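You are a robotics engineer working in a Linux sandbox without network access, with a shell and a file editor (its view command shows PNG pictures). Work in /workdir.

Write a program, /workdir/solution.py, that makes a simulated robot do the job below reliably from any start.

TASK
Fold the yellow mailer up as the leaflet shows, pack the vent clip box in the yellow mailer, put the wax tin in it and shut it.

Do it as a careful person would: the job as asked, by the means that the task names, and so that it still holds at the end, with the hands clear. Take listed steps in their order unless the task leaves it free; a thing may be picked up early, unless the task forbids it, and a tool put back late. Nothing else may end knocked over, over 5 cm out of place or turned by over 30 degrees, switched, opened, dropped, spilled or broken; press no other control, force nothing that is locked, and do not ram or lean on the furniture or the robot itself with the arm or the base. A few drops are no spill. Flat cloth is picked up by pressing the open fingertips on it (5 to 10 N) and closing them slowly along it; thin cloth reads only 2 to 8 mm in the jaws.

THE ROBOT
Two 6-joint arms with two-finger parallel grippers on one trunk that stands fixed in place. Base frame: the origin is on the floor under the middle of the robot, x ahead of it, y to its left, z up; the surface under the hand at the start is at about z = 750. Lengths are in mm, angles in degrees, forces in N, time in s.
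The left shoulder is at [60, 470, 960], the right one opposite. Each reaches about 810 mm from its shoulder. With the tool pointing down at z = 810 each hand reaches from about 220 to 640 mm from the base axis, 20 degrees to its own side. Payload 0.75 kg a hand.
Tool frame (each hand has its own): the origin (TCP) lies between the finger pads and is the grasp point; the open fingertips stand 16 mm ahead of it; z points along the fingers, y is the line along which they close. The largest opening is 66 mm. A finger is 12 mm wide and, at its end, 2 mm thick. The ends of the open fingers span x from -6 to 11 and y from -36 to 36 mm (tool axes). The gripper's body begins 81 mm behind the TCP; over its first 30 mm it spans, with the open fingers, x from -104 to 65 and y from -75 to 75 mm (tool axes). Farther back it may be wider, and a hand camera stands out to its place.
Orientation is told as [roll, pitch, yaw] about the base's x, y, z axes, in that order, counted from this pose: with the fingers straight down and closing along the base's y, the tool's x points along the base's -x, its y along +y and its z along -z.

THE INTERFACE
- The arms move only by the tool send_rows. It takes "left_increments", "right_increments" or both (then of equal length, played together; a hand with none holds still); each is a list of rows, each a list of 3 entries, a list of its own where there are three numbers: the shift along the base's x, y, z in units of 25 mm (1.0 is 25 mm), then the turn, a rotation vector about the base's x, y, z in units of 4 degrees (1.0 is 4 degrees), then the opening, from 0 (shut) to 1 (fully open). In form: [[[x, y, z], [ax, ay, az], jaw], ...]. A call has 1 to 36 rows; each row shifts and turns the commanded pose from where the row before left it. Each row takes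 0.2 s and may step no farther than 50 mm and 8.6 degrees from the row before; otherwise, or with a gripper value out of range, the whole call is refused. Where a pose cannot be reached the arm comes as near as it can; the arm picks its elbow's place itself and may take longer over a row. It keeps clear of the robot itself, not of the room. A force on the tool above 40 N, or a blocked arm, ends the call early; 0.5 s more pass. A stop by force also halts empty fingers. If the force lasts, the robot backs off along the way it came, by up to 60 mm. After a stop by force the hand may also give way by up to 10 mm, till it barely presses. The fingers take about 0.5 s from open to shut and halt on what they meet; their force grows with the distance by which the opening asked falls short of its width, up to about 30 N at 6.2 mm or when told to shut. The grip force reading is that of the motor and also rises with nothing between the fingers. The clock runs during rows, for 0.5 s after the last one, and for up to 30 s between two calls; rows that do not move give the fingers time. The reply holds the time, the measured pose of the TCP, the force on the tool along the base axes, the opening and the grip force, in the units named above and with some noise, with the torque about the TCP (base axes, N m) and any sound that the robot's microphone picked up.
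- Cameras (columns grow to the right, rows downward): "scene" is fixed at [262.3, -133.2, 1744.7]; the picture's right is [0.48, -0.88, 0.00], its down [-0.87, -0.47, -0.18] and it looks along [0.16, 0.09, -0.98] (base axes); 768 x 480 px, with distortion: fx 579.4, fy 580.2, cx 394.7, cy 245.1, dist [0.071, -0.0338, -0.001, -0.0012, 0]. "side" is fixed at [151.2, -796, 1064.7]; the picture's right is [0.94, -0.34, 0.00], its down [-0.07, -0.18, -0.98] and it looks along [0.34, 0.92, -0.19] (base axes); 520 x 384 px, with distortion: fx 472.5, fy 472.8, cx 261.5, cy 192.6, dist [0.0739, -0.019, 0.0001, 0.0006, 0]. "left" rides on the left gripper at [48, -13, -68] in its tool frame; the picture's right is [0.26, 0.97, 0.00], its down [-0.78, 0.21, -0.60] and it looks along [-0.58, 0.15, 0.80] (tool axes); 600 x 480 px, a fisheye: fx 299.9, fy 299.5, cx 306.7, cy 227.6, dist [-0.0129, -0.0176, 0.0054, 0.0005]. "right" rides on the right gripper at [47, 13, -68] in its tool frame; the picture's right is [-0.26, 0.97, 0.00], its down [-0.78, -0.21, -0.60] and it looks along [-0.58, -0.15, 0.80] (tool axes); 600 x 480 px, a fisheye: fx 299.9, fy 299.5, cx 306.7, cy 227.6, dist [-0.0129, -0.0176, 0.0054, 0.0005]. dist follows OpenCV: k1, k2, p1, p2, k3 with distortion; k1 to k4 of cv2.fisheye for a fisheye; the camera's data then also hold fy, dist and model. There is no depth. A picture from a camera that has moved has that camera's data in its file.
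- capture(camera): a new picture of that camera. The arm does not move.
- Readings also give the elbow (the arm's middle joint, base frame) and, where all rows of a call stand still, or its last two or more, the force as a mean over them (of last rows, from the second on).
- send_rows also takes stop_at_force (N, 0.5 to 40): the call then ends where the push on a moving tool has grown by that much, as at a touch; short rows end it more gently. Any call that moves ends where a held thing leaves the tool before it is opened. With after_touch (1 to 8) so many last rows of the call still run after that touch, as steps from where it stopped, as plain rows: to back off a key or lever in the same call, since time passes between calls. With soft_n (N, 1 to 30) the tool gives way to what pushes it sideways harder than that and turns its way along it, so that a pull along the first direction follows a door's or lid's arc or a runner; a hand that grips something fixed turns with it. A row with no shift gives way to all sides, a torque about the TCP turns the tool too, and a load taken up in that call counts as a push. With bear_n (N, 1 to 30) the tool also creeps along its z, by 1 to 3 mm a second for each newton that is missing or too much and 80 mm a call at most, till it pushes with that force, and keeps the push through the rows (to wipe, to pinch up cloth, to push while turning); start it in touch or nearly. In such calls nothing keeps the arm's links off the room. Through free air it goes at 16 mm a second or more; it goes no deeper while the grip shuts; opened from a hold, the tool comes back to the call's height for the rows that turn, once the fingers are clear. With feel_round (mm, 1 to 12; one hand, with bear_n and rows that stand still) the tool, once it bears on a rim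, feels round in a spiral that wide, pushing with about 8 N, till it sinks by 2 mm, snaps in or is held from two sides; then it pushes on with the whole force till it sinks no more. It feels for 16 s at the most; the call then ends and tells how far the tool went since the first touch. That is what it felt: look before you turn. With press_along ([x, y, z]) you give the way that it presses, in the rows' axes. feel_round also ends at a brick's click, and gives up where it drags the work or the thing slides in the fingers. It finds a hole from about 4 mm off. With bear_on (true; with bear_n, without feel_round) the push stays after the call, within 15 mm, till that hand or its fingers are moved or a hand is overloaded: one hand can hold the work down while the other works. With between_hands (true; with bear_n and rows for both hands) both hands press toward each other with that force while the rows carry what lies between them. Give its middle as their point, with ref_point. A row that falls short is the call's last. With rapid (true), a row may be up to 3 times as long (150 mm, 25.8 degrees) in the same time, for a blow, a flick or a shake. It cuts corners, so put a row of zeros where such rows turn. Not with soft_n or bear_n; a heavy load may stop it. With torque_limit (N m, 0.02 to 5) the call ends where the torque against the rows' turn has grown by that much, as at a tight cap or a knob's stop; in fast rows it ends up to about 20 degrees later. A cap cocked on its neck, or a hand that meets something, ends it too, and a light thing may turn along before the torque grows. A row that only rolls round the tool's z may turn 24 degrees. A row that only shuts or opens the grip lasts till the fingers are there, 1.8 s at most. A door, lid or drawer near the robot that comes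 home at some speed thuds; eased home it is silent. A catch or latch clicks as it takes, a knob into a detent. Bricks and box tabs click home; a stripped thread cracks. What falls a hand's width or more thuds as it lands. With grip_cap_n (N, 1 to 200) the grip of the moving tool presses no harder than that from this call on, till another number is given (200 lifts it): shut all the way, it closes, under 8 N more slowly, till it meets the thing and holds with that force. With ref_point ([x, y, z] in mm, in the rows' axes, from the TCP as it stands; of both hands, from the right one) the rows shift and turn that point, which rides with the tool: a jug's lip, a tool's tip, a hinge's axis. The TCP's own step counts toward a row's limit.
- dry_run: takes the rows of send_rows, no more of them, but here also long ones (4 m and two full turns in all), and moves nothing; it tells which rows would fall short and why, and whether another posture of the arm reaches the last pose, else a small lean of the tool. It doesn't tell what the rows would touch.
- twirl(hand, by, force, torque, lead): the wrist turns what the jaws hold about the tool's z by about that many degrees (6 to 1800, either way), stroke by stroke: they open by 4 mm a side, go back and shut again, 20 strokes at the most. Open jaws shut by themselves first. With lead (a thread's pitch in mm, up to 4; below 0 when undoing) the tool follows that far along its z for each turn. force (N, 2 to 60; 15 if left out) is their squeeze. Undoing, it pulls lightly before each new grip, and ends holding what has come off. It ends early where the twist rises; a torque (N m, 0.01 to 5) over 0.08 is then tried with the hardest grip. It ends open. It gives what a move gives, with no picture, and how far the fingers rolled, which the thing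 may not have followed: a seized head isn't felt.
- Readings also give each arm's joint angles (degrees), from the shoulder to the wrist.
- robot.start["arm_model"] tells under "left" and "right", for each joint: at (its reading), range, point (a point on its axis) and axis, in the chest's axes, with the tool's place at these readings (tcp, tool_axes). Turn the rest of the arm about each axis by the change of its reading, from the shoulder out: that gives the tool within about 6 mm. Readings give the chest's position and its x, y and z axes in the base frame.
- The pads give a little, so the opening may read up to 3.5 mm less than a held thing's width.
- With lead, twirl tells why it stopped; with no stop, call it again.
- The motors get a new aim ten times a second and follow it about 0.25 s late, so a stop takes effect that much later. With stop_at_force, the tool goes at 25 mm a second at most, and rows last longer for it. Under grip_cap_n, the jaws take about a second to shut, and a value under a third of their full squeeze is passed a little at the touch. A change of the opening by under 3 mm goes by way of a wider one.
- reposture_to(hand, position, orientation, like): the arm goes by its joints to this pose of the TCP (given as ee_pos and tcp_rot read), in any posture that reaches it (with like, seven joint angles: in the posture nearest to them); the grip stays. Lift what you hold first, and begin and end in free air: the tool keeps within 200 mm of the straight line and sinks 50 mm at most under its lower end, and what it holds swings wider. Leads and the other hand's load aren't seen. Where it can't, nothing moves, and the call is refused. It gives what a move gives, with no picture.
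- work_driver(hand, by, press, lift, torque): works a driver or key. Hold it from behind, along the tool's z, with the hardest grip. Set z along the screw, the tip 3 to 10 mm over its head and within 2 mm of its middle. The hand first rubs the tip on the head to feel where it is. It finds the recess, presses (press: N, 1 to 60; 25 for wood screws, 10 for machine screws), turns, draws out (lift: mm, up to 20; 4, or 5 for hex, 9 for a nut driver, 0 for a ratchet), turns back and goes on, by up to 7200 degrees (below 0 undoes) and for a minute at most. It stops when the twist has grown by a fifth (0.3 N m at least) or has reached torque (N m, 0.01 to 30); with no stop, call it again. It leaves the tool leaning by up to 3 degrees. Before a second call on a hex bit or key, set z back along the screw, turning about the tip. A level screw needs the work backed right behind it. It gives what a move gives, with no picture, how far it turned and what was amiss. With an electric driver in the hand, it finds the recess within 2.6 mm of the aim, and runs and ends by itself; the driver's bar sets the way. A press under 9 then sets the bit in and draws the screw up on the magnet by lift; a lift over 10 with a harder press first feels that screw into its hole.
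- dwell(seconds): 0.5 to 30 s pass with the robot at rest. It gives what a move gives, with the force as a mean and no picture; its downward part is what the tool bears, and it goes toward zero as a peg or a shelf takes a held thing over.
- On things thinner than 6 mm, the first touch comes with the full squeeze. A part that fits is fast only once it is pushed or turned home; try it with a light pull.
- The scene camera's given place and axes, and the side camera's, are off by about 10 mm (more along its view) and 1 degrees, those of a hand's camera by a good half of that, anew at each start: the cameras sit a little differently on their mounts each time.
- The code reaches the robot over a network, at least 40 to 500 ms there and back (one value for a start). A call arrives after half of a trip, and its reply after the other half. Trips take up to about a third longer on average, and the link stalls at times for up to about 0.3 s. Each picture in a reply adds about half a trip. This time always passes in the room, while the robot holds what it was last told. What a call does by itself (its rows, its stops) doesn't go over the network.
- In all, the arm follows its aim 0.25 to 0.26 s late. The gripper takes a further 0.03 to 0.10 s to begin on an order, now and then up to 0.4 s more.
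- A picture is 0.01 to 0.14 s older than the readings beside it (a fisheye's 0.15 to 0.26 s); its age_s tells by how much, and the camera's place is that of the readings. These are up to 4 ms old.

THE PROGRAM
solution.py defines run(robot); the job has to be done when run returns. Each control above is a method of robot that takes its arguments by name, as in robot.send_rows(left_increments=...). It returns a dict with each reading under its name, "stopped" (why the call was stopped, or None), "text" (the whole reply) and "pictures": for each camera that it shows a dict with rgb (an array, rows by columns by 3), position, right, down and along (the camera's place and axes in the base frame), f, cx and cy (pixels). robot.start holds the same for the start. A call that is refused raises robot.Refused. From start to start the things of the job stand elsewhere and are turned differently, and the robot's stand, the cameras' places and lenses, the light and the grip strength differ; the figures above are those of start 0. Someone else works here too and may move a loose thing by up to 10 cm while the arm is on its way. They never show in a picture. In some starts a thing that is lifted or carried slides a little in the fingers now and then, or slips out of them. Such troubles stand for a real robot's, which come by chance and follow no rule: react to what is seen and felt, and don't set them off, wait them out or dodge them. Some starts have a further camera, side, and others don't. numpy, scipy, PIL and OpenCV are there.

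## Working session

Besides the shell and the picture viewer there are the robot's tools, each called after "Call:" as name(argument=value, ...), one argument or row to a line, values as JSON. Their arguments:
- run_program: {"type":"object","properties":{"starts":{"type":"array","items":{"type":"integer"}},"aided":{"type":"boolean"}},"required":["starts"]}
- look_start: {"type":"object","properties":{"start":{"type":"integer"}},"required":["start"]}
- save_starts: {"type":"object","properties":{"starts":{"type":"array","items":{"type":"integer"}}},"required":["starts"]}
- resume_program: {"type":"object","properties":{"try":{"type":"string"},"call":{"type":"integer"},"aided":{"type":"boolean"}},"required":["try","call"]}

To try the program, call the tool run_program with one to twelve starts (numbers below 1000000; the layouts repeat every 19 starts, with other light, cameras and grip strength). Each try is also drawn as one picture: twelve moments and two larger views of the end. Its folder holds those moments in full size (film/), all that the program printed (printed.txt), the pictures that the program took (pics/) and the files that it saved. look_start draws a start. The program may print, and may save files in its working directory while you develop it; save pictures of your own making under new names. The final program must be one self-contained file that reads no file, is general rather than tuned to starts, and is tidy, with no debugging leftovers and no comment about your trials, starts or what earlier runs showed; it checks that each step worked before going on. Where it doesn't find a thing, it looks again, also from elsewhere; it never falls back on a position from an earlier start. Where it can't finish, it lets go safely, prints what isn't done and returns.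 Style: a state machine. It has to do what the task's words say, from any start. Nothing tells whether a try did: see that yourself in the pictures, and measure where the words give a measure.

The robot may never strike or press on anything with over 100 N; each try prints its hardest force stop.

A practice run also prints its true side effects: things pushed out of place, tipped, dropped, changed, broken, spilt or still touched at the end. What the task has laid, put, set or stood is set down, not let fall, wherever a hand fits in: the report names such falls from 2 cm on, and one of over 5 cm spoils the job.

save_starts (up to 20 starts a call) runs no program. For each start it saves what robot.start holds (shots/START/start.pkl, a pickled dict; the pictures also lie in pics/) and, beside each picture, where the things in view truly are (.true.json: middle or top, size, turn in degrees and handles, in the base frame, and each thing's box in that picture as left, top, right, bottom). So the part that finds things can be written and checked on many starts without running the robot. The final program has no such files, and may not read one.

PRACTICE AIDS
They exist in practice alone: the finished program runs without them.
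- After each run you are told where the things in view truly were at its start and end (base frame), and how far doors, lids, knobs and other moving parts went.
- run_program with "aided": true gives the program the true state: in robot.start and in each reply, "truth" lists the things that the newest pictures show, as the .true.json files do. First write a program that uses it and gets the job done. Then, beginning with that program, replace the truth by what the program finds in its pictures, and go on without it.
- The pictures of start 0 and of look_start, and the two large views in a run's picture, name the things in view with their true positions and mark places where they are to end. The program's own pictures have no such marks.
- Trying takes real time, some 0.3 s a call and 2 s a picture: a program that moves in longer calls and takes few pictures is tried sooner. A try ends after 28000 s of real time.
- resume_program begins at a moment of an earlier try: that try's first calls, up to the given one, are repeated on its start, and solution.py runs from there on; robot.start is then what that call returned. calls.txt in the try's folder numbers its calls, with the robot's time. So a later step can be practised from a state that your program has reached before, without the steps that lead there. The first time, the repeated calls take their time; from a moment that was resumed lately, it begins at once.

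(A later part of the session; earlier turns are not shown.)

```bash
cd /workdir && ls && wc -l prog/* && cat b2.py && cat x1.py 2>/dev/null | head -60
```

```text
avg.npy
b2.py
build.py
cal1.pkl
d1.py
d10.py
d11.py
d12.py
d2.py
d3.py
d4.py
d5.py
d6.py
d7.py
d8.py
d9.py
dev.py
devwrap.py
e.py
e1.py
e2.py
e3.py
ed.py
exp1.py
exp10.py
exp11.py
exp12.py
exp13.py
exp14.py
exp15.py
exp16.py
exp17.py
exp18.py
exp19.py
exp2.py
exp20.py
exp21.py
exp22.py
exp23.py
exp24.py
exp25.py
exp26.py
exp27.py
exp28.py
exp3.py
exp4.py
exp5.py
exp6.py
exp7.py
exp8.py
exp9.py
fake.py
final.py
final_061.py
forces.py
geom.py
head.txt
k1.py
k10.py
k11.py
k12.py
k13.py
k2.py
k3.py
k4.py
k5.py
k6.py
k7.py
k8.py
k9.py
l1.py
l2.py
l3.py
l4.py
last.sh
lg.sh
low.pkl
m1.py
m2.py
m3.py
m4.py
m5.py
m6.py
m7.py
n1.py
n2.py
n3.py
n4.py
n5.py
pg.py
pics
post.py
prog
prog_060
runs
shots
show.py
sm.py
solution.py
src
start0
t1.py
t10.py
t11.py
t12.py
t2.py
t3.py
t4.py
t5.py
t6.py
t7.py
t8.py
t9.py
w1.py
w2.py
w3.py
x1.py
   120 prog/10_geo.py
    88 prog/20_kin.py
    78 prog/30_model.py
   205 prog/40_calib.py
   200 prog/45_track.py
   103 prog/47_things.py
   222 prog/50_motion.py
   196 prog/60_poses.py
   143 prog/70_bench.py
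   449 prog/72_folds.py
   162 prog/74_carry.py
   293 prog/80_job.py
  2259 total
# b2.py [-r run n] [-s state,state] [-n max states] [-p] [-x extra.py]
import sys,base64,zlib,glob,argparse,pickletools
p=argparse.ArgumentParser(); p.add_argument('-r',nargs='+'); p.add_argument('-s',default=''); p.add_argument('-n',type=int,default=45); p.add_argument('-p',action='store_true'); p.add_argument('-x'); a=p.parse_args()
src=''.join(open(f).read() for f in sorted(glob.glob('prog/[0-9]*.py')))
h=open('src/dev_head.py').read(); w=open('devwrap.py').read().replace('#TRUTH',h[h.index('TNAME='):h.index('class Spy')])
blob=None
if a.r:
    blob={}
    for r,n in zip(a.r[::2],a.r[1::2]):
        run=sorted(glob.glob(f'runs/{r}' if '_' in r else f'runs/{r}*'))[0]; raw=open(f'{run}/state_{n}.pkl','rb').read()
        call=next(x for o,x,_ in pickletools.genops(raw) if o.name.startswith('BININT'))
        t=float([l.split()[1] for l in open(run+'/calls.txt') if l.split()[0]==str(call)][0]); blob[t]=base64.b64encode(zlib.compress(raw)).decode()
        print(run,'call',call,t)
open('solution.py','w').write(src+w+f'\nBLOB={blob!r}\nSTOP={a.s.split(",")!r}\nLIMIT=[{a.n+1}]\nPICS={a.p}\n'+(open(a.x).read() if a.x else ''))
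def _seat(s,arm):
    c=s.body.robot.start['truth']; x=[t['centre'][0] for t in c if t['name']=='yellow mailer'][0]
    if s.tries[s.state]==1 and round(x) in (378,381): return False
    return Job.seat_tabs(s,arm)
Dev.seat_tabs=_seat
```

```bash
cd /workdir && cat prog/60_poses.py prog/70_bench.py
```

```text
# ---------------------------------------------------------------- tool poses in the mailer's frame

def sin(degrees):
    return math.sin(math.radians(degrees))


def cos(degrees):
    return math.cos(math.radians(degrees))


def leaning(tilt, toward=0.0):
    """The way from the fingertips to the wrist: tilt off upright, toward 0 = to the right, 90 = away from the robot."""
    return np.array([sin(tilt) * sin(toward), -sin(tilt) * cos(toward), cos(tilt)])


def tip_at(point, shaft, camera_side, y=0.0):
    """The right hand's pose with the point y of the line between its fingertips at this place."""
    return pose(facing(-np.asarray(shaft, float), camera_side), point) @ pose(None, (-FINGER_X, -y, -TIP))


def pressing(u, v, z, tilt, toward):
    """Both fingertips level at height z, the hand leaning outward."""
    shaft = leaning(tilt, toward)
    return tip_at((u, v, z + 5 * sin(tilt)), shaft, shaft * (1, 1, 0))


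def slanted(back, out):
    """The way from the fingertips to the wrist, leaning by these angles toward the robot and outward."""
    return unit((-math.tan(math.radians(back)), -math.tan(math.radians(out)), 1))


def on_front(angle, r, v, off=2.0):
    """A point r up the front wall and off outside its middle plane."""
    return np.array([-HALF_DEPTH - r * cos(angle) - off * sin(angle), v, CARD / 2 + r * sin(angle) - off * cos(angle)])


def lifted(local, height):
    return pose(None, (0, 0, height)) @ local


def on_back(angle, r, v, off=2.0):
    return on_front(angle, r, v, off) * (-1, 1, 1)


def poking(point, tilt, toward, roll=0.0, y=0.0):
    """The fingertips at this point, the hand leaning outward with its camera underneath, then rolled."""
    shaft = leaning(tilt, toward)
    return tip_at(point, shaft, turn(shaft, roll) @ leaning(90, toward), y)


def hooking(point, back, out):
    """The near finger's tip at this point, the open hand closing along the mailer's depth."""
    return tip_at(point, slanted(back, out), -Y, FULL_GAP / 2)


def backed(local, distance):
    """A tool pose drawn back along its fingers."""
    return local @ pose(None, (0, 0, -distance))


def behind(panel, angles, u, v, off=2.0):
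    """The point that lies off mm behind a panel's middle plane, at (u, v) of the flat blank."""
    return apply(panel_poses(angles)[panel], (u, v, CARD / 2 - off))


def inward(panel, angles):
    """The way in which a panel is pushed to fold it."""
    return panel_poses(angles)[panel][:3, 2]


def crease_force(angle, rest, length, r):
    """The force (N) that holds a crease of this length at this angle, r mm from it."""
    return min(angle - rest, 0.5 * angle) * length * 0.022 / r


def pinching(angle):
    """The front wall, standing at this angle, between the fingers."""
    return tip_at(on_front(angle, 30, -35, 0), turn(Y, angle - 90) @ leaning(18, 0), -Y)


def on_ears(front, back, ear):
    """Pose and gap with which the fingers lie across the top edges of both ears."""
    angles = {'front': front, 'back': back, 'right front ear': ear, 'right back ear': ear}
    near, far = (behind('right %s ear' % wall, angles, way * (HALF_DEPTH + 46.2), -EAR_HINGE - 34, 0)
                 for wall, way in (('front', -1), ('back', 1)))
    middle, line = (near + far) / 2, far - near
    level = poking(middle, 66, 0) @ pose(None, (-8, 0, 15))
    return about(middle, Y, -math.degrees(math.atan2(line[2], line[0]))) @ level, line[0] - 15


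# Stages of rolling a side: the outer wall's angle, that of the two creases above it, how far along the inner
# wall the finger lies, the hand's lean outward and toward the robot, and the gap.
ROLL = ((20, 4, 42, 48, -5, 0), (35, 8, 42, 48, -3, 0), (52, 14, 42, 46, 0, 10), (70, 24, 42, 42, 4, 35),
        (84, 36, 42, 36, 9, 54), (88, 47, 42, 28, 14, 54), (90, 60, 43, 18, 21, 48), (90, 72, 46, 10, 27, 40))


def rolling(outer, inner, s, out, back, gap):
    """One finger behind the inner wall; the other comes to lie behind the outer wall."""
    point = behind('right inner', side_angles('right', outer, inner, inner), -10 + inner / 8, -INNER_HINGE - s, 2.5)
    return tip_at(point, slanted(back, out), -X, gap / 2 + 0.7)


def side_angles(hand, outer, top, inner):
    return {hand + ' outer': outer, hand + ' top': top, hand + ' inner': inner}


def cupping(outer):
    """The fingers round a side that is curled but leans outward."""
    lean = 90 - outer
    middle = apply(about((0, -HALF_WIDTH, CARD / 2), X, lean), (-4, -74, 48))
    return tip_at(middle, slanted(17 - lean / 2, 23 + lean * 2 / 3), -X)


def astride(z, v=-89, out=0):
    """A side wall between the fingers."""
    return tip_at((12 - z / 2, v, z), slanted(29, out), -X)


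def on_lid(back=88):
    """The upright lid between the fingers, which reach down past the tuck."""
    return tip_at(behind('lid', {'back': back}, LID_HINGE + 72, -22, 0), turn(Y, 90 - back) @ leaning(25, 0), -Y)


def at_wing(angle, toward, gap, back=88, e=32):
    """The near fingertip behind a lid wing; the far finger passes behind the lid."""
    angles = {'back': back, 'right wing': angle}
    point = behind('right wing', angles, LID_HINGE + 50, -WING_HINGE - e, 2.2)
    return poking(point, 66, toward, 0, gap / 2 + 0.7)


def with_tuck(lid, tuck):
    """The tuck between the fingers, which came down on it when it stood upright."""
    upright = tip_at(behind('tuck', {'back': 88}, TUCK_HINGE + 14, -22, 0), turn(Y, 2) @ leaning(22, 0), -Y)
    before, after = panel_poses({'back': 88}), panel_poses({'back': 88, 'lid': lid, 'tuck': tuck})
    return after['tuck'] @ inverse(before['tuck']) @ upright


def on_tuck(lid, tuck):
    """A point on the tuck's outside."""
    return behind('tuck', {'back': 90, 'lid': lid, 'tuck': tuck}, TUCK_HINGE + 32, -26)


def on_top(lid, s=30):
    """A point on the lid's outside, s mm from the tuck's crease."""
    return behind('lid', {'back': 90, 'lid': lid}, TUCK_HINGE - s, -26)


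def lid_hand(point, lean, y):
    """The hand above the lid, closing along the mailer's depth and leaning toward the robot."""
    return tip_at(point, turn(Y, -lean) @ leaning(21 - lean / 3, 0), -Y, y)


def on_corner(lid, tuck, play=0.0):
    """Pose and gap with the near fingertip on the tuck and the far one on the lid, or so far behind it."""
    near, normal = on_tuck(lid, tuck), inward('lid', {'back': 90, 'lid': lid})
    line = on_top(lid) - near
    lean = max(-10, math.degrees(math.atan2(line[2], line[0])))
    gap = min(FULL_GAP, line @ normal / (normal @ (cos(lean), 0, sin(lean))) + play - 1.5)
    return lid_hand(near, lean, gap / 2 + 0.7), gap


def packing(place, height):
    """The fingertips at this height over a place (x, y, yaw), the hand leaning back from the way that yaw points."""
    along = turn(Z, place[2]) @ X
    return tip_at((place[0], place[1], height), Z * cos(17) - along * sin(17), along)


def moved(shift, local):
    return pose(None, shift) @ local


def beside(local):
    """A tool pose moved outward till the hand passes clear of the mailer."""
    return moved((0, min(0, GATE[1, 3] - local[1, 3]), 0), local)


def hand_balls(arm, gap):
    """Balls (x, y, z, radius in the tool's frame) that together fill the hand."""
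    balls = [(0, 0, -125, 36), (0, 0, -175, 36), (-81, 0, -106, 33), (54, -13 * arm.side, -79, 19)]
    for side in (1, -1):
        balls += [(FINGER_X, side * (gap / 2 + 1 + back / 4), TIP - back, 4 + back / 4) for back in (0, 10, 22, 40, 62)]
        balls += [(x, side * y, -92, 16) for x in (-10, 10) for y in (20, 42, 62)]
    return np.array(balls, float)


REST = poking((-10, -215, 150), 48, -15)
LID_VIEW = poking((-25, -215, 150), 48, 0)
ON_FLAP = pressing(0, -162, 2, 36, 0)
UNDER_FLAP = tip_at((-14, -203, 9), slanted(-5, 45), -X)
BELOW_FLAP = rolling(9, 2, 42, 48, -5, 0)
ABOVE_SIDE = astride(80, -91, 14)
ON_SIDE = pressing(0, -87, 61, 66, 0)
AT_SIDE = poking((0, -97.5, 38), 52, 0)
GATE = packing((-35, -225, 0), 100)


# ---------------------------------------------------------------- knowing where things are

class Bench:
    """The robot at its table: what it knows of the mailer and the things, and its ways of looking."""

    def __init__(self, robot):
        self.body = Body(robot)
        self.left, self.right = self.arms = tuple(self.body.arms[hand] for hand in HANDS)
        self.frame = self.home = self.scene = self.table = None
        self.angles = dict.fromkeys(CREASES, 0.0)
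        self.slack = {}         # creases that may have sprung since the last look, and by about how much
        self.guesses = []       # ways in which the last step may have left them
        self.locked = ()        # walls that the sides hold upright
        self.holding = {}       # for each hand that holds the mailer: how it holds it
        self.carried = None     # the thing in a hand, that hand's arm, and the pose in which it took the thing

    def path(self, arm):
        return Path(arm, self.frame)

    def other(self, arm):
        return self.left if arm is self.right else self.right

    def park(self, x=290, y=340):
        self.body.move(*(Path(arm).swing(pose(DOWN, (x, y * arm.side, 1050)), gap=FULL_GAP) for arm in self.arms))

    def rest(self, *arms, place=REST):
        """Take hands to where they wait beside the mailer and look at it."""
        self.body.move(*(Path(arm, self.home).swing(place, gap=FULL_GAP) for arm in arms))

    def find_blank(self):
        """The flat blank's rough place, and the scene picture with its camera's pose in the blank's frame."""
        for x, y in ((290, 340), (250, 480), (330, 430)):
            self.park(x, y)
            picture = self.body.picture('scene')
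            place, score = search_blank(picture, camera_pose(picture))
            camera, edges = fit_blank(picture, inverse(flat_pose(*place)) @ camera_pose(picture))
            if score > 0.8 and edges:
                return place, picture, camera
        raise Trouble('the flat mailer is not seen')

    def calibrate(self):
        """Measure the arms' and cameras' errors against the flat blank."""
        place, scene_picture, scene = self.find_blank()
        above = flat_pose(place[0], np.clip(place[1], -70, 70), place[2] / 2)
        views, mounts = [], {}
        for arm in self.arms:
            shots = []
            for at, along, camera_side in (((20, -70, 150), (0, 0.2, -1), (-1, 0, 0)),
                                           ((30, -60, 90), (0.3, 0.7, -1), (-1, 0, 0)),
                                           ((-10, -40, 80), (0.1, 0.5, -1), (-0.3, -1, 0)),
                                           ((-20, -90, 80), (0.1, -0.1, -1), (-0.5, -1, 0)),
                                           ((0, -70, 90), (0.6, 0.3, -1), (-1, -0.3, 0))):
                self.body.move(Path(arm, above).to(pose(facing(along, camera_side), at)).wait(1))
                shots.append((self.body.picture(arm.hand), arm.width, arm.q))
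            self.body.move(Path(arm).to(pose(DOWN, (290, 340 * arm.side, 1000))))
            mounts[arm.hand], share = fit_fingers([shot[:2] for shot in shots], NOMINAL_MOUNT[arm.hand])
            for picture, _, q in shots:
                seen, edges = fit_blank(picture, inverse(flat_pose(*place)) @ tool_pose(arm.hand, q) @ mounts[arm.hand])
                if edges:
                    views.append((arm.hand, q, seen))
            if share < 0.6 or sum(view[0] == arm.hand for view in views) < 3:
                raise Trouble('the %s camera could not be measured' % arm.hand)
        frame, parts, errors = solve_calibration(views, mounts, place)
        self.note('calib', np.abs(errors).max(0), len(views), parts['left'][0], parts['right'][0])
        again = fit_blank(self.body.picture('scene'), scene)[0]
        if np.abs(errors).max() > 5 or np.linalg.norm(apply(again @ inverse(scene), np.zeros(3))) > 1.5:
            raise Trouble('the views of the flat mailer do not agree')
        for arm in self.arms:
            arm.bias, arm.mount = parts[arm.hand]
        self.frame, self.scene = frame, frame @ scene
        self.table = Table(scene_picture, self.scene, frame)
        if self.table.edge is None:
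            raise Trouble("the table's edge is not seen")
        self.home = flat_pose(self.table.edge + 95, np.clip(frame[1, 3], -10, 30), 0)

    def expect(self, angles, slack=25, *others):
        """Note where creases should stand now, or may else; a wide slack has the next look try their whole range."""
        self.angles.update(angles)
        self.slack.update(dict.fromkeys(angles, slack))
        self.guesses += [angles, *others] if others else []

    def best_fit(self, views):
        fits = [Fit(views, self.frame, self.angles, self.slack).settle()]
        if fits[0].share < 0.65:
            fits.append(Fit(views, self.frame, self.angles, self.slack))
            fits[1].search(views[0])
            fits[1].settle()
        best = max(fits, key=lambda fit: fit.merit)
        for guess in self.guesses:
            slack = {**self.slack, **dict.fromkeys(guess, 7)}
            fits.append(Fit(views, best.state(best.x)[0], {**self.angles, **guess}, slack).settle())
        return max(fits, key=lambda fit: fit.merit)

    def look(self):
        """Measure the mailer's place and its slack creases with the scene camera and both hand cameras."""
        for shift in ((0, -40, 20), (15, -20, 80), None):
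            views = [View(self.body.picture('scene'), self.scene)]
            views += [View(self.body.picture(arm.hand), arm.camera) for arm in self.arms]
            fit = self.best_fit(views)
            self.seen(fit)
            if fit.share > 0.5 and fit.count > 80 and fit.doubt[:2].max() < 2:
                self.frame, self.angles = fit.state(fit.x)
                self.slack, self.guesses = {name: min(slack, 6) for name, slack in self.slack.items()}, []
                return
            idle = [arm for arm in self.arms if arm.hand not in self.holding]
            if shift is None or not idle:
                raise Trouble('the mailer is not seen as expected')
            self.rest(*idle, place=moved(shift, LID_VIEW))

    def spot(self, thing, arm, near, foot=TABLE, reach=120, least=0.65):
        """A thing's place as a hand's camera sees it near a point, or None."""
        picture = self.body.picture(arm.hand)
        fingers = finger_mask(picture, arm.mount, arm.width)
        place = thing.find(picture, arm.camera, around(near, reach), foot, fingers, least)
        self.spotted(thing, place, arm.hand)
        return place

    def find(self, thing):
        """A thing's place on the table: from above, else with the hands elsewhere, else with their cameras."""
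        area = (self.table.edge + 15, 620, -420, 420)
        for x, y in ((None, None), (290, 340), (250, 480)):
            if x:
                self.park(x, y)
            place = thing.find(self.body.picture('scene'), self.scene, area, TABLE)
            self.spotted(thing, place, 'scene')
            if place is not None:
                return place
        for arm in self.arms:
            for x, y in ((330, 260), (450, 260), (300, 120)):
                self.body.move(Path(arm).to(pose(DOWN, (x, y * arm.side, 1030))))
                place = self.spot(thing, arm, (x + 70, y * arm.side), reach=150, least=thing.least)
                if place is not None:
                    self.park()
                    return place
            self.park()
        raise Trouble('the %s is not seen' % thing.name)

    def note(self, *words): pass
    def seen(self, fit): pass
    def spotted(self, thing, place, camera): pass
    def see(self, *a, **k): pass
```

```bash
cd /workdir && cat prog/72_folds.py
```

```text
# ---------------------------------------------------------------- the folding moves

CREASE_TIME = 7.0       # a crease that is held bent for this long springs back less
DOUBLED = (90, 82, 98)  # the three creases of a finished side


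class Folder(Bench):
    """The hands' moves on the mailer. Each begins in free air beside it."""

    def press(self, arm, local, force):
        """Hold the card down with the fingertips, so that the force reads about this much."""
        self.holding[arm.hand] = 'press'
        self.body.send(self.path(arm).to(local, push=(0, 0, 16 - force), speed=5).wait(2))
        more = np.clip(force - arm.force[2], -8, 12)
        self.body.send(self.path(arm).to(push=(0, 0, 16 - force - more), rows=2).wait(1))
        self.note('press', more, arm.force[2])

    def pinch(self, arm, how):
        """Shut the fingers on the card that stands between them."""
        self.holding[arm.hand] = how
        self.body.send(self.path(arm).to(gap=0, rows=3).wait(2))
        if arm.width < 1.0:
            raise Trouble('the fingers missed the %s' % how)

    def let_go(self, *arms, place=REST):
        """End the hands' holds on the mailer, and take them to rest."""
        paths = []
        for arm in arms:
            how, path = self.holding.pop(arm.hand, None), self.path(arm)
            if how:
                path.to(path.reached, push=NO_PUSH, rows=2)
            if how == 'press':
                path.by((0, 0, 15), speed=8).by((-10, -25, 60))
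            elif how == 'wall':
                path.by((0, -12, 0), speed=6).by((0, -40, 30))
            elif how == 'side':
                path.to(gap=30, rows=2).to(astride(50, -89, 6), speed=12).to(ABOVE_SIDE, speed=12).by((-20, -70, 30))
            elif how == 'loose side':
                path.to(astride(26, out=4), gap=12, rows=2).to(astride(17, -79, 3), gap=40, rows=8)
                for stage in ROLL[:-3:-1]:
                    path.to(rolling(*stage), gap=stage[-1], speed=5)
                path.through([cupping(outer) for outer in (90, 75, 60, 50)], gap=56, speed=7).by((0, -50, 20))
            elif how:
                path.to(gap=30, rows=2).to(backed(path.here, 100 if how == 'lid' else 60), speed=15).by((-10, -90, 10))
            paths += [path] if how else []
        if paths:
            self.body.move(*paths)
        self.rest(*arms, place=place)

    def back_off(self, arm):
        """Draw a hand that may be touching the card back along its fingers, and then out to its side."""
        path = self.path(arm)
        balls = hand_balls(arm, arm.width)
        if (card_distance(apply(inverse(self.frame) @ arm.tool, balls[:, :3]), self.angles) - balls[:, 3]).min() < 45:
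            draw = -70 * path.here[:3, 2]
            if arm.tool[0, 3] < self.table.edge + 50:
                draw[0] = max(draw[0], 0)
            self.body.move(path.by(draw, speed=8).by((0, -70, 20), speed=15))

    def drag_blank(self):
        """Slide the blank under both hands to its working place."""
        body, hold = self.body, pressing(30, -110, 2, 31, 0)
        body.move(*(self.path(arm).swing(lifted(hold, 70), gap=FULL_GAP) for arm in self.arms))
        self.look()
        body.move(*(self.path(arm).to(lifted(hold, 70)).to(lifted(hold, 13)) for arm in self.arms), within=1.5)
        self.holding = dict.fromkeys(HANDS, 'press')
        body.send(*(self.path(arm).to(hold, push=(0, 0, -7), speed=4).wait(1) for arm in self.arms))
        way = [between(self.frame, self.home, t) @ inverse(self.frame) for t in np.linspace(0, 1, 7)[1:]]
        shifts = [(way[-1] @ arm.tool - arm.tool)[:3, 3] for arm in self.arms]
        goals = [arm.tool[:3, 3] + shift * (1 + min(0.45, 6 / np.linalg.norm(shift)))
                 for arm, shift in zip(self.arms, shifts)]
        body.send(*(Path(arm).through([step @ arm.aim for step in way], speed=9).wait(1) for arm in self.arms))
        for _ in range(3):
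            misses = [(goal - arm.tool[:3, 3]) * (1, 1, 0) for arm, goal in zip(self.arms, goals)]
            if np.abs(misses).max() > 1.2:
                body.send(*(Path(arm).by(0.8 * miss, speed=3).wait(1) for arm, miss in zip(self.arms, misses)))
        self.see('dragged', a=self.left)
        self.frame = self.home
        self.let_go(*self.arms)

    def hook_front(self, depth):
        """Hook a finger under the front wall where it overhangs the table, and bend it up."""
        body, left, right, path = self.body, self.left, self.right, self.path
        v, hold = -35, pressing(12, -25, 2, 36, 10)
        body.move(path(left).swing(lifted(hold, 60), gap=50).to(lifted(hold, 12)),
                  path(right).swing(hooking((-109, v, 80), 12, 8), gap=FULL_GAP).by((0, 0, -60)), within=1.5)
        self.press(left, hold, 27)

        def hook(lean):
            z = max(-8, 4 - FULL_GAP * sin(lean))
            way = path(right).to(hooking((-109, v, 3), lean - 1, 8), speed=6)
            way.to(hooking((-107, v, z), lean, 8), speed=4).wait(1)
            way.to(hooking((depth - 105, v, z + 1), lean + 2, 8), speed=2).wait(1)
            way.to(hooking((depth - 102, v, 2), lean + 4, 8), speed=3)
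            way.to(hooking((depth - 98, v, 12), lean + 7, 10), speed=3)
            for angle, back, out in ((30, 25, 12), (45, 30, 14), (60, 28, 15), (80, 24, 15)):
                way.to(hooking(on_front(angle, 47, v), back, out), speed=5,
                       push=crease_force(angle, 0, 180, 55) * np.array((sin(angle), 0, cos(angle))))
            return way.wait(2)

        lean = next((lean for lean in (13, 11, 9) if body.reaches(hook(lean))), 7)
        self.note('lean', lean)
        self.expect({'front': 34})
        body.send(hook(lean))
        self.see('front up', a=right, y=33)
        body.move(path(right).to(hooking((-103, v, 34), 25, 15), push=NO_PUSH, speed=8).by((-5, -10, 60)))

    def crease_back(self):
        """Hold the back wall down and tip the floor up about their crease, then lay the floor down again."""
        body, left, right, path = self.body, self.left, self.right, self.path
        v, hold = -40, pressing(85, -35, 2, 38, 40)
        over = path(left)
        if self.holding.pop('left', None):
            over.by((0, 0, 25), push=NO_PUSH, speed=8)
        else:
            over.swing(lifted(hold, 70))
        down = path(right).swing(hooking((-106, v, 90), 14, 12), gap=FULL_GAP).by((2, 0, -72), speed=12)
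        body.move(over.to(lifted(hold, 25), gap=20).to(lifted(hold, 10)), down, within=1.5)
        self.press(left, hold, 29)

        def tilting(angle):
            share = min(1, angle / 30)
            point = np.array((-86, v, 18)) * (1 - share) + share * np.array((-71, v, 33))
            point = apply(about((HALF_DEPTH, 0, 0), Y, angle), point)
            return hooking(point, min(22 + angle, 30 - angle / 4), 12 + angle / 8)

        def riding(angle):
            return moved((76 - 76 * cos(angle), 0, 76 * sin(angle)), ON_FLAP)

        lift = path(right)
        for angle in range(0, 76, 5):
            lift.to(tilting(angle), push=np.array((sin(angle + 20), 0, cos(angle + 20))) * (1 + angle / 40), speed=8)
        self.expect({'back': 39})
        body.send(lift.wait(20))
        self.see('tilted', a=right, y=33)
        body.send(path(right).through(map(tilting, (65, 55, 45)), push=NO_PUSH, speed=10).by((-15, 0, 45)))
        del self.holding['left']
        over = path(left).by((0, 0, 30), push=NO_PUSH, speed=6).by((30, -60, 60))
        body.move(path(right).to(hooking((-60, -130, 180), 15, 15)).swing(REST),
                  over.to(lifted(riding(42), 60), gap=62).to(riding(52)))
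        body.send(path(left).through(map(riding, np.linspace(47, 5, 8)), speed=8))
        self.press(left, ON_FLAP, 29)

    def hold_flap(self, arm, force):
        """Hold the mailer down by the flat side flap on this hand's side."""
        if arm.hand not in self.holding:
            self.body.move(self.path(arm).swing(moved((0, -30, 60), ON_FLAP), gap=62).to(lifted(ON_FLAP, 12)))
            self.press(arm, ON_FLAP, force)

    def bend_front(self, limit):
        """Bend the front wall well past upright, so that it springs back to about upright."""
        body, arm, path = self.body, self.right, self.path
        v, rest = 30, self.angles['front']
        start = on_front(max(rest - 12, 18), 61, v)
        body.move(path(arm).swing(hooking(start + (-3, -60, 85), 20, 10), gap=FULL_GAP).by((0, 60, -20))
                  .to(hooking(start, 20, 10), speed=12))
        push = path(arm)
        for angle, r, back in ((30, 48, 25), (45, 46, 30), (60, 47, 28), (80, 50, 24), (100, 50, 20), (120, 50, 18),
                               (limit, 50, 18)):
            if angle > rest - 8:
                push.to(hooking(on_front(angle, r, v), back, 10), speed=6,
                        push=crease_force(angle, 30, 180, 52) * np.array((sin(angle), 0, cos(angle))))
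        body.send(push.wait(2))
        self.see('front bent', a=arm, y=33)
        body.dwell(CREASE_TIME)
        self.expect({'front': 0.59 * limit})
        self.expect({'left front ear': -5, 'right front ear': -5}, 4)
        release = [hooking(on_front(angle, 50, v), 18, 10) for angle in (120, 100, 80, 70)]
        body.move(path(arm).through(release, push=NO_PUSH, speed=12).by((0, 0, 50)).by((0, -110, 20)))

    def bend_back(self, limit):
        """Reach in behind the lid from the side and bend the back wall well past upright."""
        body, arm, path = self.body, self.right, self.path
        rest = self.angles['back']
        stages = ((45, 146, -58, 70, 8, -40), (55, 140, -58, 68, 20, -38), (70, 110, -58, 62, 36, -35),
                  (88, 70, -58, 52, 42, -30), (105, 54, -55, 42, 40, -22), (120, 52, -55, 35, 35, -10),
                  (limit, 52, -55, 30, 30, 0))
        entry = poking(on_back(rest, 148, -58, 28), 70, 5, -40)
        beside = moved((0, -85, 0), entry)
        body.move(path(arm).swing(moved((-90, -40, 70), beside), gap=0).to(beside).to(entry, speed=15))
        push = path(arm)
        for angle, r, v, tilt, toward, roll in stages:
            if angle > rest:
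                push.to(poking(on_back(angle, r, v, 3), tilt, toward, roll), speed=6,
                        push=crease_force(angle, 40, 180, r) * np.array((-sin(angle), 0, cos(angle))))
        body.send(push.wait(2))
        self.see('back bent', a=arm)
        body.dwell(CREASE_TIME)
        self.expect({'back': 0.58 * limit})
        back = path(arm)
        for angle, tilt, toward in ((120, 35, 35), (100, 45, 40), (85, 50, 42), (72, 55, 42)):
            back.to(poking(on_back(angle, 52, -60, 3), tilt, toward, -20), push=NO_PUSH, speed=12)
        body.move(back.by((10, -100, 20)).by((-40, -50, 40)))

    def fold_ear(self, arm, wall):
        body, path = self.body, self.path
        ear, way, rest = 'right %s ear' % wall, (-1 if wall == 'front' else 1), self.angles[wall]

        def at(angle, e=32, off=2.5, flex=0):
            angles = {wall: rest + flex, ear: angle}
            return poking(behind(ear, angles, way * (HALF_DEPTH + 18), -EAR_HINGE - e, off), 52, 0), inward(ear, angles)

        body.move(path(arm).swing(lifted(at(0, 75, 22)[0], 25), gap=0).to(at(0, 30, 22)[0], speed=12))
        push = path(arm)
        for angle in (-5, 20, 40, 60, 80, 100, 115, 130, 142):
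            place, normal = at(angle, flex=8 * min(1, angle / 60))
            push.to(place, push=crease_force(max(angle, 0), 0, 53, 32) * normal, speed=6)
        name = '%s %s ear' % (arm.hand, wall)
        self.expect({name: 87}, 25, {name: 5})
        body.send(push.wait(2))
        self.see(wall + ' ear', a=arm)
        body.dwell(CREASE_TIME)
        release = [at(angle, flex=4)[0] for angle in (120, 100, 80)]
        body.move(path(arm).through(release, push=NO_PUSH, speed=10).by((0, -75, 15)))

    def raise_flap(self, arm):
        """Tip the mailer up by its front wall, get under this hand's flap and crease it, so that it stays up."""
        body, path, holder, pinch = self.body, self.path, self.other(arm), pinching(self.angles['front'])
        body.move(path(holder).swing(moved((0, -30, 0), backed(pinch, 85)), gap=30).to(backed(pinch, 38), speed=15),
                  path(arm).swing(moved((0, -50, 50), UNDER_FLAP), gap=0), within=1.5)
        body.move(path(holder).to(pinch, speed=10))
        self.pinch(holder, 'front wall')
        body.move(path(arm).to(moved((0, -32, 0), UNDER_FLAP)), path(holder).to(lifted(pinch, 34), speed=6))
        self.see('lifted', a=arm)
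        self.holding[arm.hand] = 'flap'
        self.expect(side_angles(arm.hand, 26, 6, 6), 10, side_angles(arm.hand, 2, 0, 0))
        body.move(path(arm).to(moved((0, -5, 0), UNDER_FLAP), speed=8).to(lifted(UNDER_FLAP, 12), speed=4))
        body.send(path(holder).to(pinch, speed=6).to(push=(0, 0, -6), rows=2).wait(1))
        self.see('under', a=arm)
        crease = path(arm)
        for stage in ROLL[:3]:
            crease.to(rolling(*stage), gap=stage[-1], speed=7)
        body.send(crease.wait(10))
        self.see('creased', a=arm)
        del self.holding[arm.hand]
        release = [rolling(*ROLL[1]), rolling(*ROLL[0]), BELOW_FLAP]
        body.move(path(arm).through(release, gap=0, speed=10).by((0, -45, 0)))
        self.let_go(holder, arm)

    def clamp_ears(self, arm):
        """Pull both walls upright by the ears on this hand's side, and hold the mailer down by them."""
        body, path, angles = self.body, self.path, self.angles
        ear = (angles[arm.hand + ' front ear'] + angles[arm.hand + ' back ear']) / 2
        first = np.array([angles['front'], angles['back'], ear])
        place, gap = on_ears(*first)
        body.move(path(arm).swing(moved((0, -40, 60), place), gap=gap).to(lifted(place, 35))
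                  .to(lifted(place, 10), speed=12), within=1.5)
        self.holding[arm.hand] = 'ears'
        clamp = path(arm).to(place, speed=4).to(push=(0, 0, -6), rows=2)
        aim = np.array([89.0, 88.0, 104.0])
        for t in np.linspace(0.1, 1, 10):
            place, gap = on_ears(*first + (aim + (5, 5, 0) - first) * t)
            clamp.to(place, gap=gap, push=(0, 0, -6 - 6 * t))
        self.expect({'front': 86, 'back': 86}, 8)
        self.expect({arm.hand + ' front ear': 103, arm.hand + ' back ear': 103}, 8)
        for _ in range(4):
            place, gap = on_ears(*aim)
            body.send(clamp.wait(2).to(place, gap=gap, push=(0, 0, -9), rows=3).wait(2))
            self.see('clamped', a=arm)
            self.look()
            walls = np.array([self.angles['front'], self.angles['back']])
            if 80 < walls.min() and walls.max() < 88.5:       # past upright, a wall would stand in the side's way
                return
            aim[:2] += np.clip(85.5 - walls, -5, 3)
            clamp = path(arm)
        if walls.max() > 89.5:
            raise Trouble('the walls lean inward')

    def hold_side(self, arm):
        """Take hold of a finished side."""
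        self.body.move(self.path(arm).swing(moved((-20, -50, 30), ABOVE_SIDE), gap=30).to(ABOVE_SIDE), within=1.5)
        self.body.move(self.path(arm).to(astride(50, -89, 6), speed=12).to(astride(24), speed=10), within=1.5)
        self.pinch(arm, 'side')

    def get_under_flap(self, arm):
        """Tip the mailer up by its finished side, so that this hand can get under the other flap."""
        body, path, holder = self.body, self.path, self.other(arm)
        body.move(path(arm).swing(moved((0, -50, 50), UNDER_FLAP), gap=0), within=1.5)
        body.move(path(arm).to(moved((0, -32, 0), UNDER_FLAP)),
                  path(holder).to(lifted(about((0, -HALF_WIDTH - CARD / 2, 0), X, 11) @ astride(24), 8), speed=3))
        self.see('lifted', a=arm)
        self.holding[arm.hand] = 'flap'
        body.move(path(arm).to(UNDER_FLAP, speed=8))

    def bear_on_side(self, arm):
        grip = astride(24)
        rolled = about(apply(grip, (0, 0, TIP)), X, -4) @ grip
        self.body.send(self.path(arm).to(rolled, speed=3).to(push=(0, 0, -7), rows=2).wait(1))

    def is_curled(self, hand):
        return self.angles[hand + ' top'] + self.angles[hand + ' inner'] > 70

    def is_raised(self, hand):
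        """Whether a finger can get under the end of this side's flap."""
        end = apply(panel_poses(self.angles)[hand + ' inner'], (0, 216 * SIDE[hand], 0))
        return end[2] > 30 or self.is_curled(hand)

    def roll_side(self, arm):
        """Stand the outer wall up, roll the inner one over the ears and press its tabs home."""
        body, path, hand = self.body, self.path, arm.hand
        if hand in self.holding:
            roll, stages = path(arm), ROLL
        elif self.is_curled(hand):
            body.move(path(arm).swing(moved((0, -50, 20), cupping(50)), gap=56), within=2)
            roll, stages = path(arm).through([cupping(outer) for outer in (50, 60, 75, 90)], speed=7), ROLL[-2:]
        else:
            body.move(path(arm).swing(moved((0, -55, 40), BELOW_FLAP), gap=0).by((0, 23, -40)), within=2)
            roll, stages = path(arm).to(BELOW_FLAP, speed=8), ROLL
        for stage in stages:
            roll.to(rolling(*stage), gap=stage[-1], speed=7)
        self.expect(side_angles(hand, 46, 45, 62), 25, side_angles(hand, 10, 5, 5), side_angles(hand, *DOUBLED))
        body.send(roll.wait(1))
        self.see('90 72', hand, a=arm, y=-arm.side * 20)
        self.holding[hand], body.heard = 'loose side', ''
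        body.send(path(arm).to(astride(17, -79, 3), gap=40, speed=4).to(astride(26, out=4), gap=12, rows=8).wait(2))
        self.see('in', hand, a=arm)
        if self.seat_tabs(arm):
            self.holding[hand] = 'side'
            self.expect(side_angles(hand, *DOUBLED), 4)
            self.expect({hand + ' front ear': 90, hand + ' back ear': 90}, 2)
        else:
            self.note('no click')
            self.let_go(arm)

    def seat_tabs(self, arm):
        """Stroke down the doubled wall, then squeeze it and roll the hand, which draws the inner wall down."""
        body, path = self.body, self.path
        for _ in range(3):
            body.send(path(arm).to(gap=7).wait(2).to(astride(17, out=4), push=(0, 0, -8), rows=6).wait(1))
            self.see('stroked', a=arm)
            if arm.width < 7.8:
                break
            body.send(path(arm).to(gap=1).wait(2).to(astride(19, out=-5), rows=6).wait(2))
            self.see('rolled', a=arm)
            if 'click' in body.heard:
                return True
            body.send(path(arm).to(gap=12, push=NO_PUSH).wait(2).to(astride(27, out=4), rows=4))
        return False

    def slide_box(self, goal):
        """Take the folded mailer between both hands by its sides, and slide it to another frame."""
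        body, path, near = self.body, self.path, moved((0, -10, 0), AT_SIDE)
        body.move(*(path(arm).swing(moved((0, -60, 40), AT_SIDE), gap=56).to(near) for arm in self.arms), within=2)
        self.holding = dict.fromkeys(HANDS, 'wall')
        body.send(*(path(arm).to(AT_SIDE, speed=4).to(push=(0, 4, 0), rows=2).wait(1) for arm in self.arms))
        self.see('squeezed', a=self.left)
        way = [between(self.frame, goal, t) @ inverse(self.frame) for t in np.linspace(0, 1, 7)[1:]]
        body.send(*(Path(arm).through([step @ arm.aim for step in way], speed=6).wait(2) for arm in self.arms))
        self.frame = goal
        self.see('slid', a=self.left)
        self.let_go(*self.arms)

    def hold_lid(self, arm):
        if self.holding.get(arm.hand) != 'lid':
            body, path, hold = self.body, self.path, on_lid(self.angles['back'])
            body.move(path(arm).swing(moved((-10, -80, 10), backed(hold, 105)), gap=40).to(backed(hold, 100)), within=2)
            body.move(path(arm).to(hold, speed=15), within=1.5)
            self.pinch(arm, 'lid')
            upright = pose(on_lid(86)[:3, :3], on_lid(89)[:3, 3])
            body.send(path(arm).to(push=(0, 0, -8), rows=3).to(upright, push=(0, 0, -12), speed=4, rows=2).wait(1))

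    def fold_wing(self, arm):
        body, path = self.body, self.path
        start = at_wing(0, 42, 10)
        body.move(path(arm).swing(moved((-10, -100, 15), start), gap=10).by((35, 30, 0))
                  .to(moved((14, 0, 0), start), speed=12), within=2)
        fold = path(arm)
        for angle, toward, gap in ((0, 42, 10), (30, 35, 14), (60, 25, 33), (90, 14, 42), (120, 8, 36), (140, 6, 26),
                                   (156, 5, 12)):
            fold.to(at_wing(angle, toward, gap), gap=gap, speed=6)
        self.expect({arm.hand + ' wing': 93}, 25, {arm.hand + ' wing': 5})
        body.send(fold.wait(2))
        self.see('wing', a=arm)
        body.dwell(CREASE_TIME)
        back = path(arm)
        for angle, toward, gap in ((140, 6, 28), (120, 8, 38), (90, 10, 46), (70, 10, 50)):
            back.to(at_wing(angle, toward, gap), gap=gap, speed=10)
        body.move(back.by((0, -70, 15)))

    def crease_tuck(self, arm):
        """From the hold on the lid: take the tuck and turn it about its crease."""
        body, path = self.body, self.path
        body.move(path(arm).to(push=NO_PUSH, rows=2).to(gap=14, rows=2).to(with_tuck(0, 0), speed=8), within=1.5)
        self.pinch(arm, 'tuck')
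        self.expect({'tuck': 48})
        self.expect({'lid': 0}, 3)
        bend = [with_tuck(7, tuck) for tuck in (10, 25, 40, 55, 70, 85)]
        body.send(path(arm).to(push=(0, 0, -8), rows=3).wait(1).through(bend, push=(2, 0, -10), speed=6).wait(2))
        self.see('tuck', a=arm)
        body.dwell(CREASE_TIME / 2)
        release = [with_tuck(5, tuck) for tuck in (70, 52)]
        body.send(path(arm).through(release, push=(0, 0, -3), speed=8).to(gap=24, push=NO_PUSH, rows=3))
        del self.holding[arm.hand]
        body.move(path(arm).to(backed(with_tuck(5, 52), 55), speed=12).by((0, -110, 10)))

    def hold_box(self, arm):
        """Hold the mailer down by the upper edge of the side next to this hand."""
        self.body.move(self.path(arm).swing(moved((0, -40, 40), ON_SIDE), gap=56).to(lifted(ON_SIDE, 10)), within=1.5)
        self.press(arm, ON_SIDE, 22)
        self.see('hold', a=arm)
        if self.path(arm).reached[2, 3] < ON_SIDE[2, 3] - 5:
            raise Trouble('the fingers missed the side')

    def enter_tuck(self, arm):
        """Squeeze the tuck toward the lid and bring both down, so that the tuck enters behind the front wall."""
        body, path, angles = self.body, self.path, self.angles
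        first = np.array([angles['lid'] + (angles['back'] - 90) * 1.6, angles['tuck']])
        last = np.array([np.clip(first[0], 24, 46), 107 + 0.7 * (angles['front'] - 80)])
        place, gap = on_corner(*first, 12)
        near = moved(-8 * inward('tuck', {'back': 90, 'lid': first[0], 'tuck': first[1]}), place)
        body.move(path(arm).swing(moved((-20, -110, 45), near), gap=gap).to(moved((-6, 0, 36), near))
                  .to(near, speed=12), within=1.5)
        self.holding[arm.hand] = 'press'
        self.expect({'lid': 57, 'tuck': 75})
        self.expect({'back': 90}, 3)
        fold = path(arm)
        for t in np.linspace(0, 1, 7):
            lid, tuck = first + (last - first) * (t ** 1.5, t)
            place, gap = on_corner(lid, tuck, np.clip((105 - lid - tuck) / 3, 0, 6))
            fold.to(place, gap=gap, push=(0, 0, -4 * min(1, 3 * t)), speed=3.5)
        fold.wait(3)
        for lid, tuck in [(lid, last[1]) for lid in np.linspace(last[0], 58, 4)[1:]] + [(66, last[1] - 3)]:
            place, gap = on_corner(lid, tuck)
            fold.to(place, gap=gap, push=(0, 0, -3), speed=4).wait(3 if lid >= 58 else 0)
        body.send(fold.to(lid_hand(on_top(68), 20, -27.7), gap=54, rows=4).wait(1))
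        self.see('sq open', a=arm)

    def press_lid(self, arm):
        """Press the lid home, and then the front wall against the tuck."""
        body, path = self.body, self.path
        if arm.hand not in self.holding:
            over = lid_hand(on_top(62), 12, -31.7)
            body.move(path(arm).swing(moved((0, -110, 40), over), gap=62).to(over), within=1.5)
            self.holding[arm.hand] = 'press'
        home = path(arm)
        for lid, lean in ((74, 12), (80, 10), (86, 10), (91, 12)):
            home.to(lid_hand(on_top(lid), lean, -31.7), gap=62, push=(0, 0, -3 - (lid - 60) / 4), speed=4)
        self.expect({'lid': 90, 'tuck': 88}, 25, {'lid': 60, 'tuck': 80})
        self.expect({'back': 90}, 3)
        self.expect({'front': 86}, 6)
        body.send(home.wait(2))
        self.see('home', a=arm)
        body.send(path(arm).to(lid_hand(on_top(91), 19, -30.7), gap=60, speed=4)
                  .to(lid_hand(on_top(91), 19, -17.7), gap=34, rows=6).wait(2))
        self.see('squared', a=arm)
        body.dwell(CREASE_TIME)
        body.send(path(arm).to(lid_hand(on_top(91), 19, -24.7), gap=48, rows=3))
```

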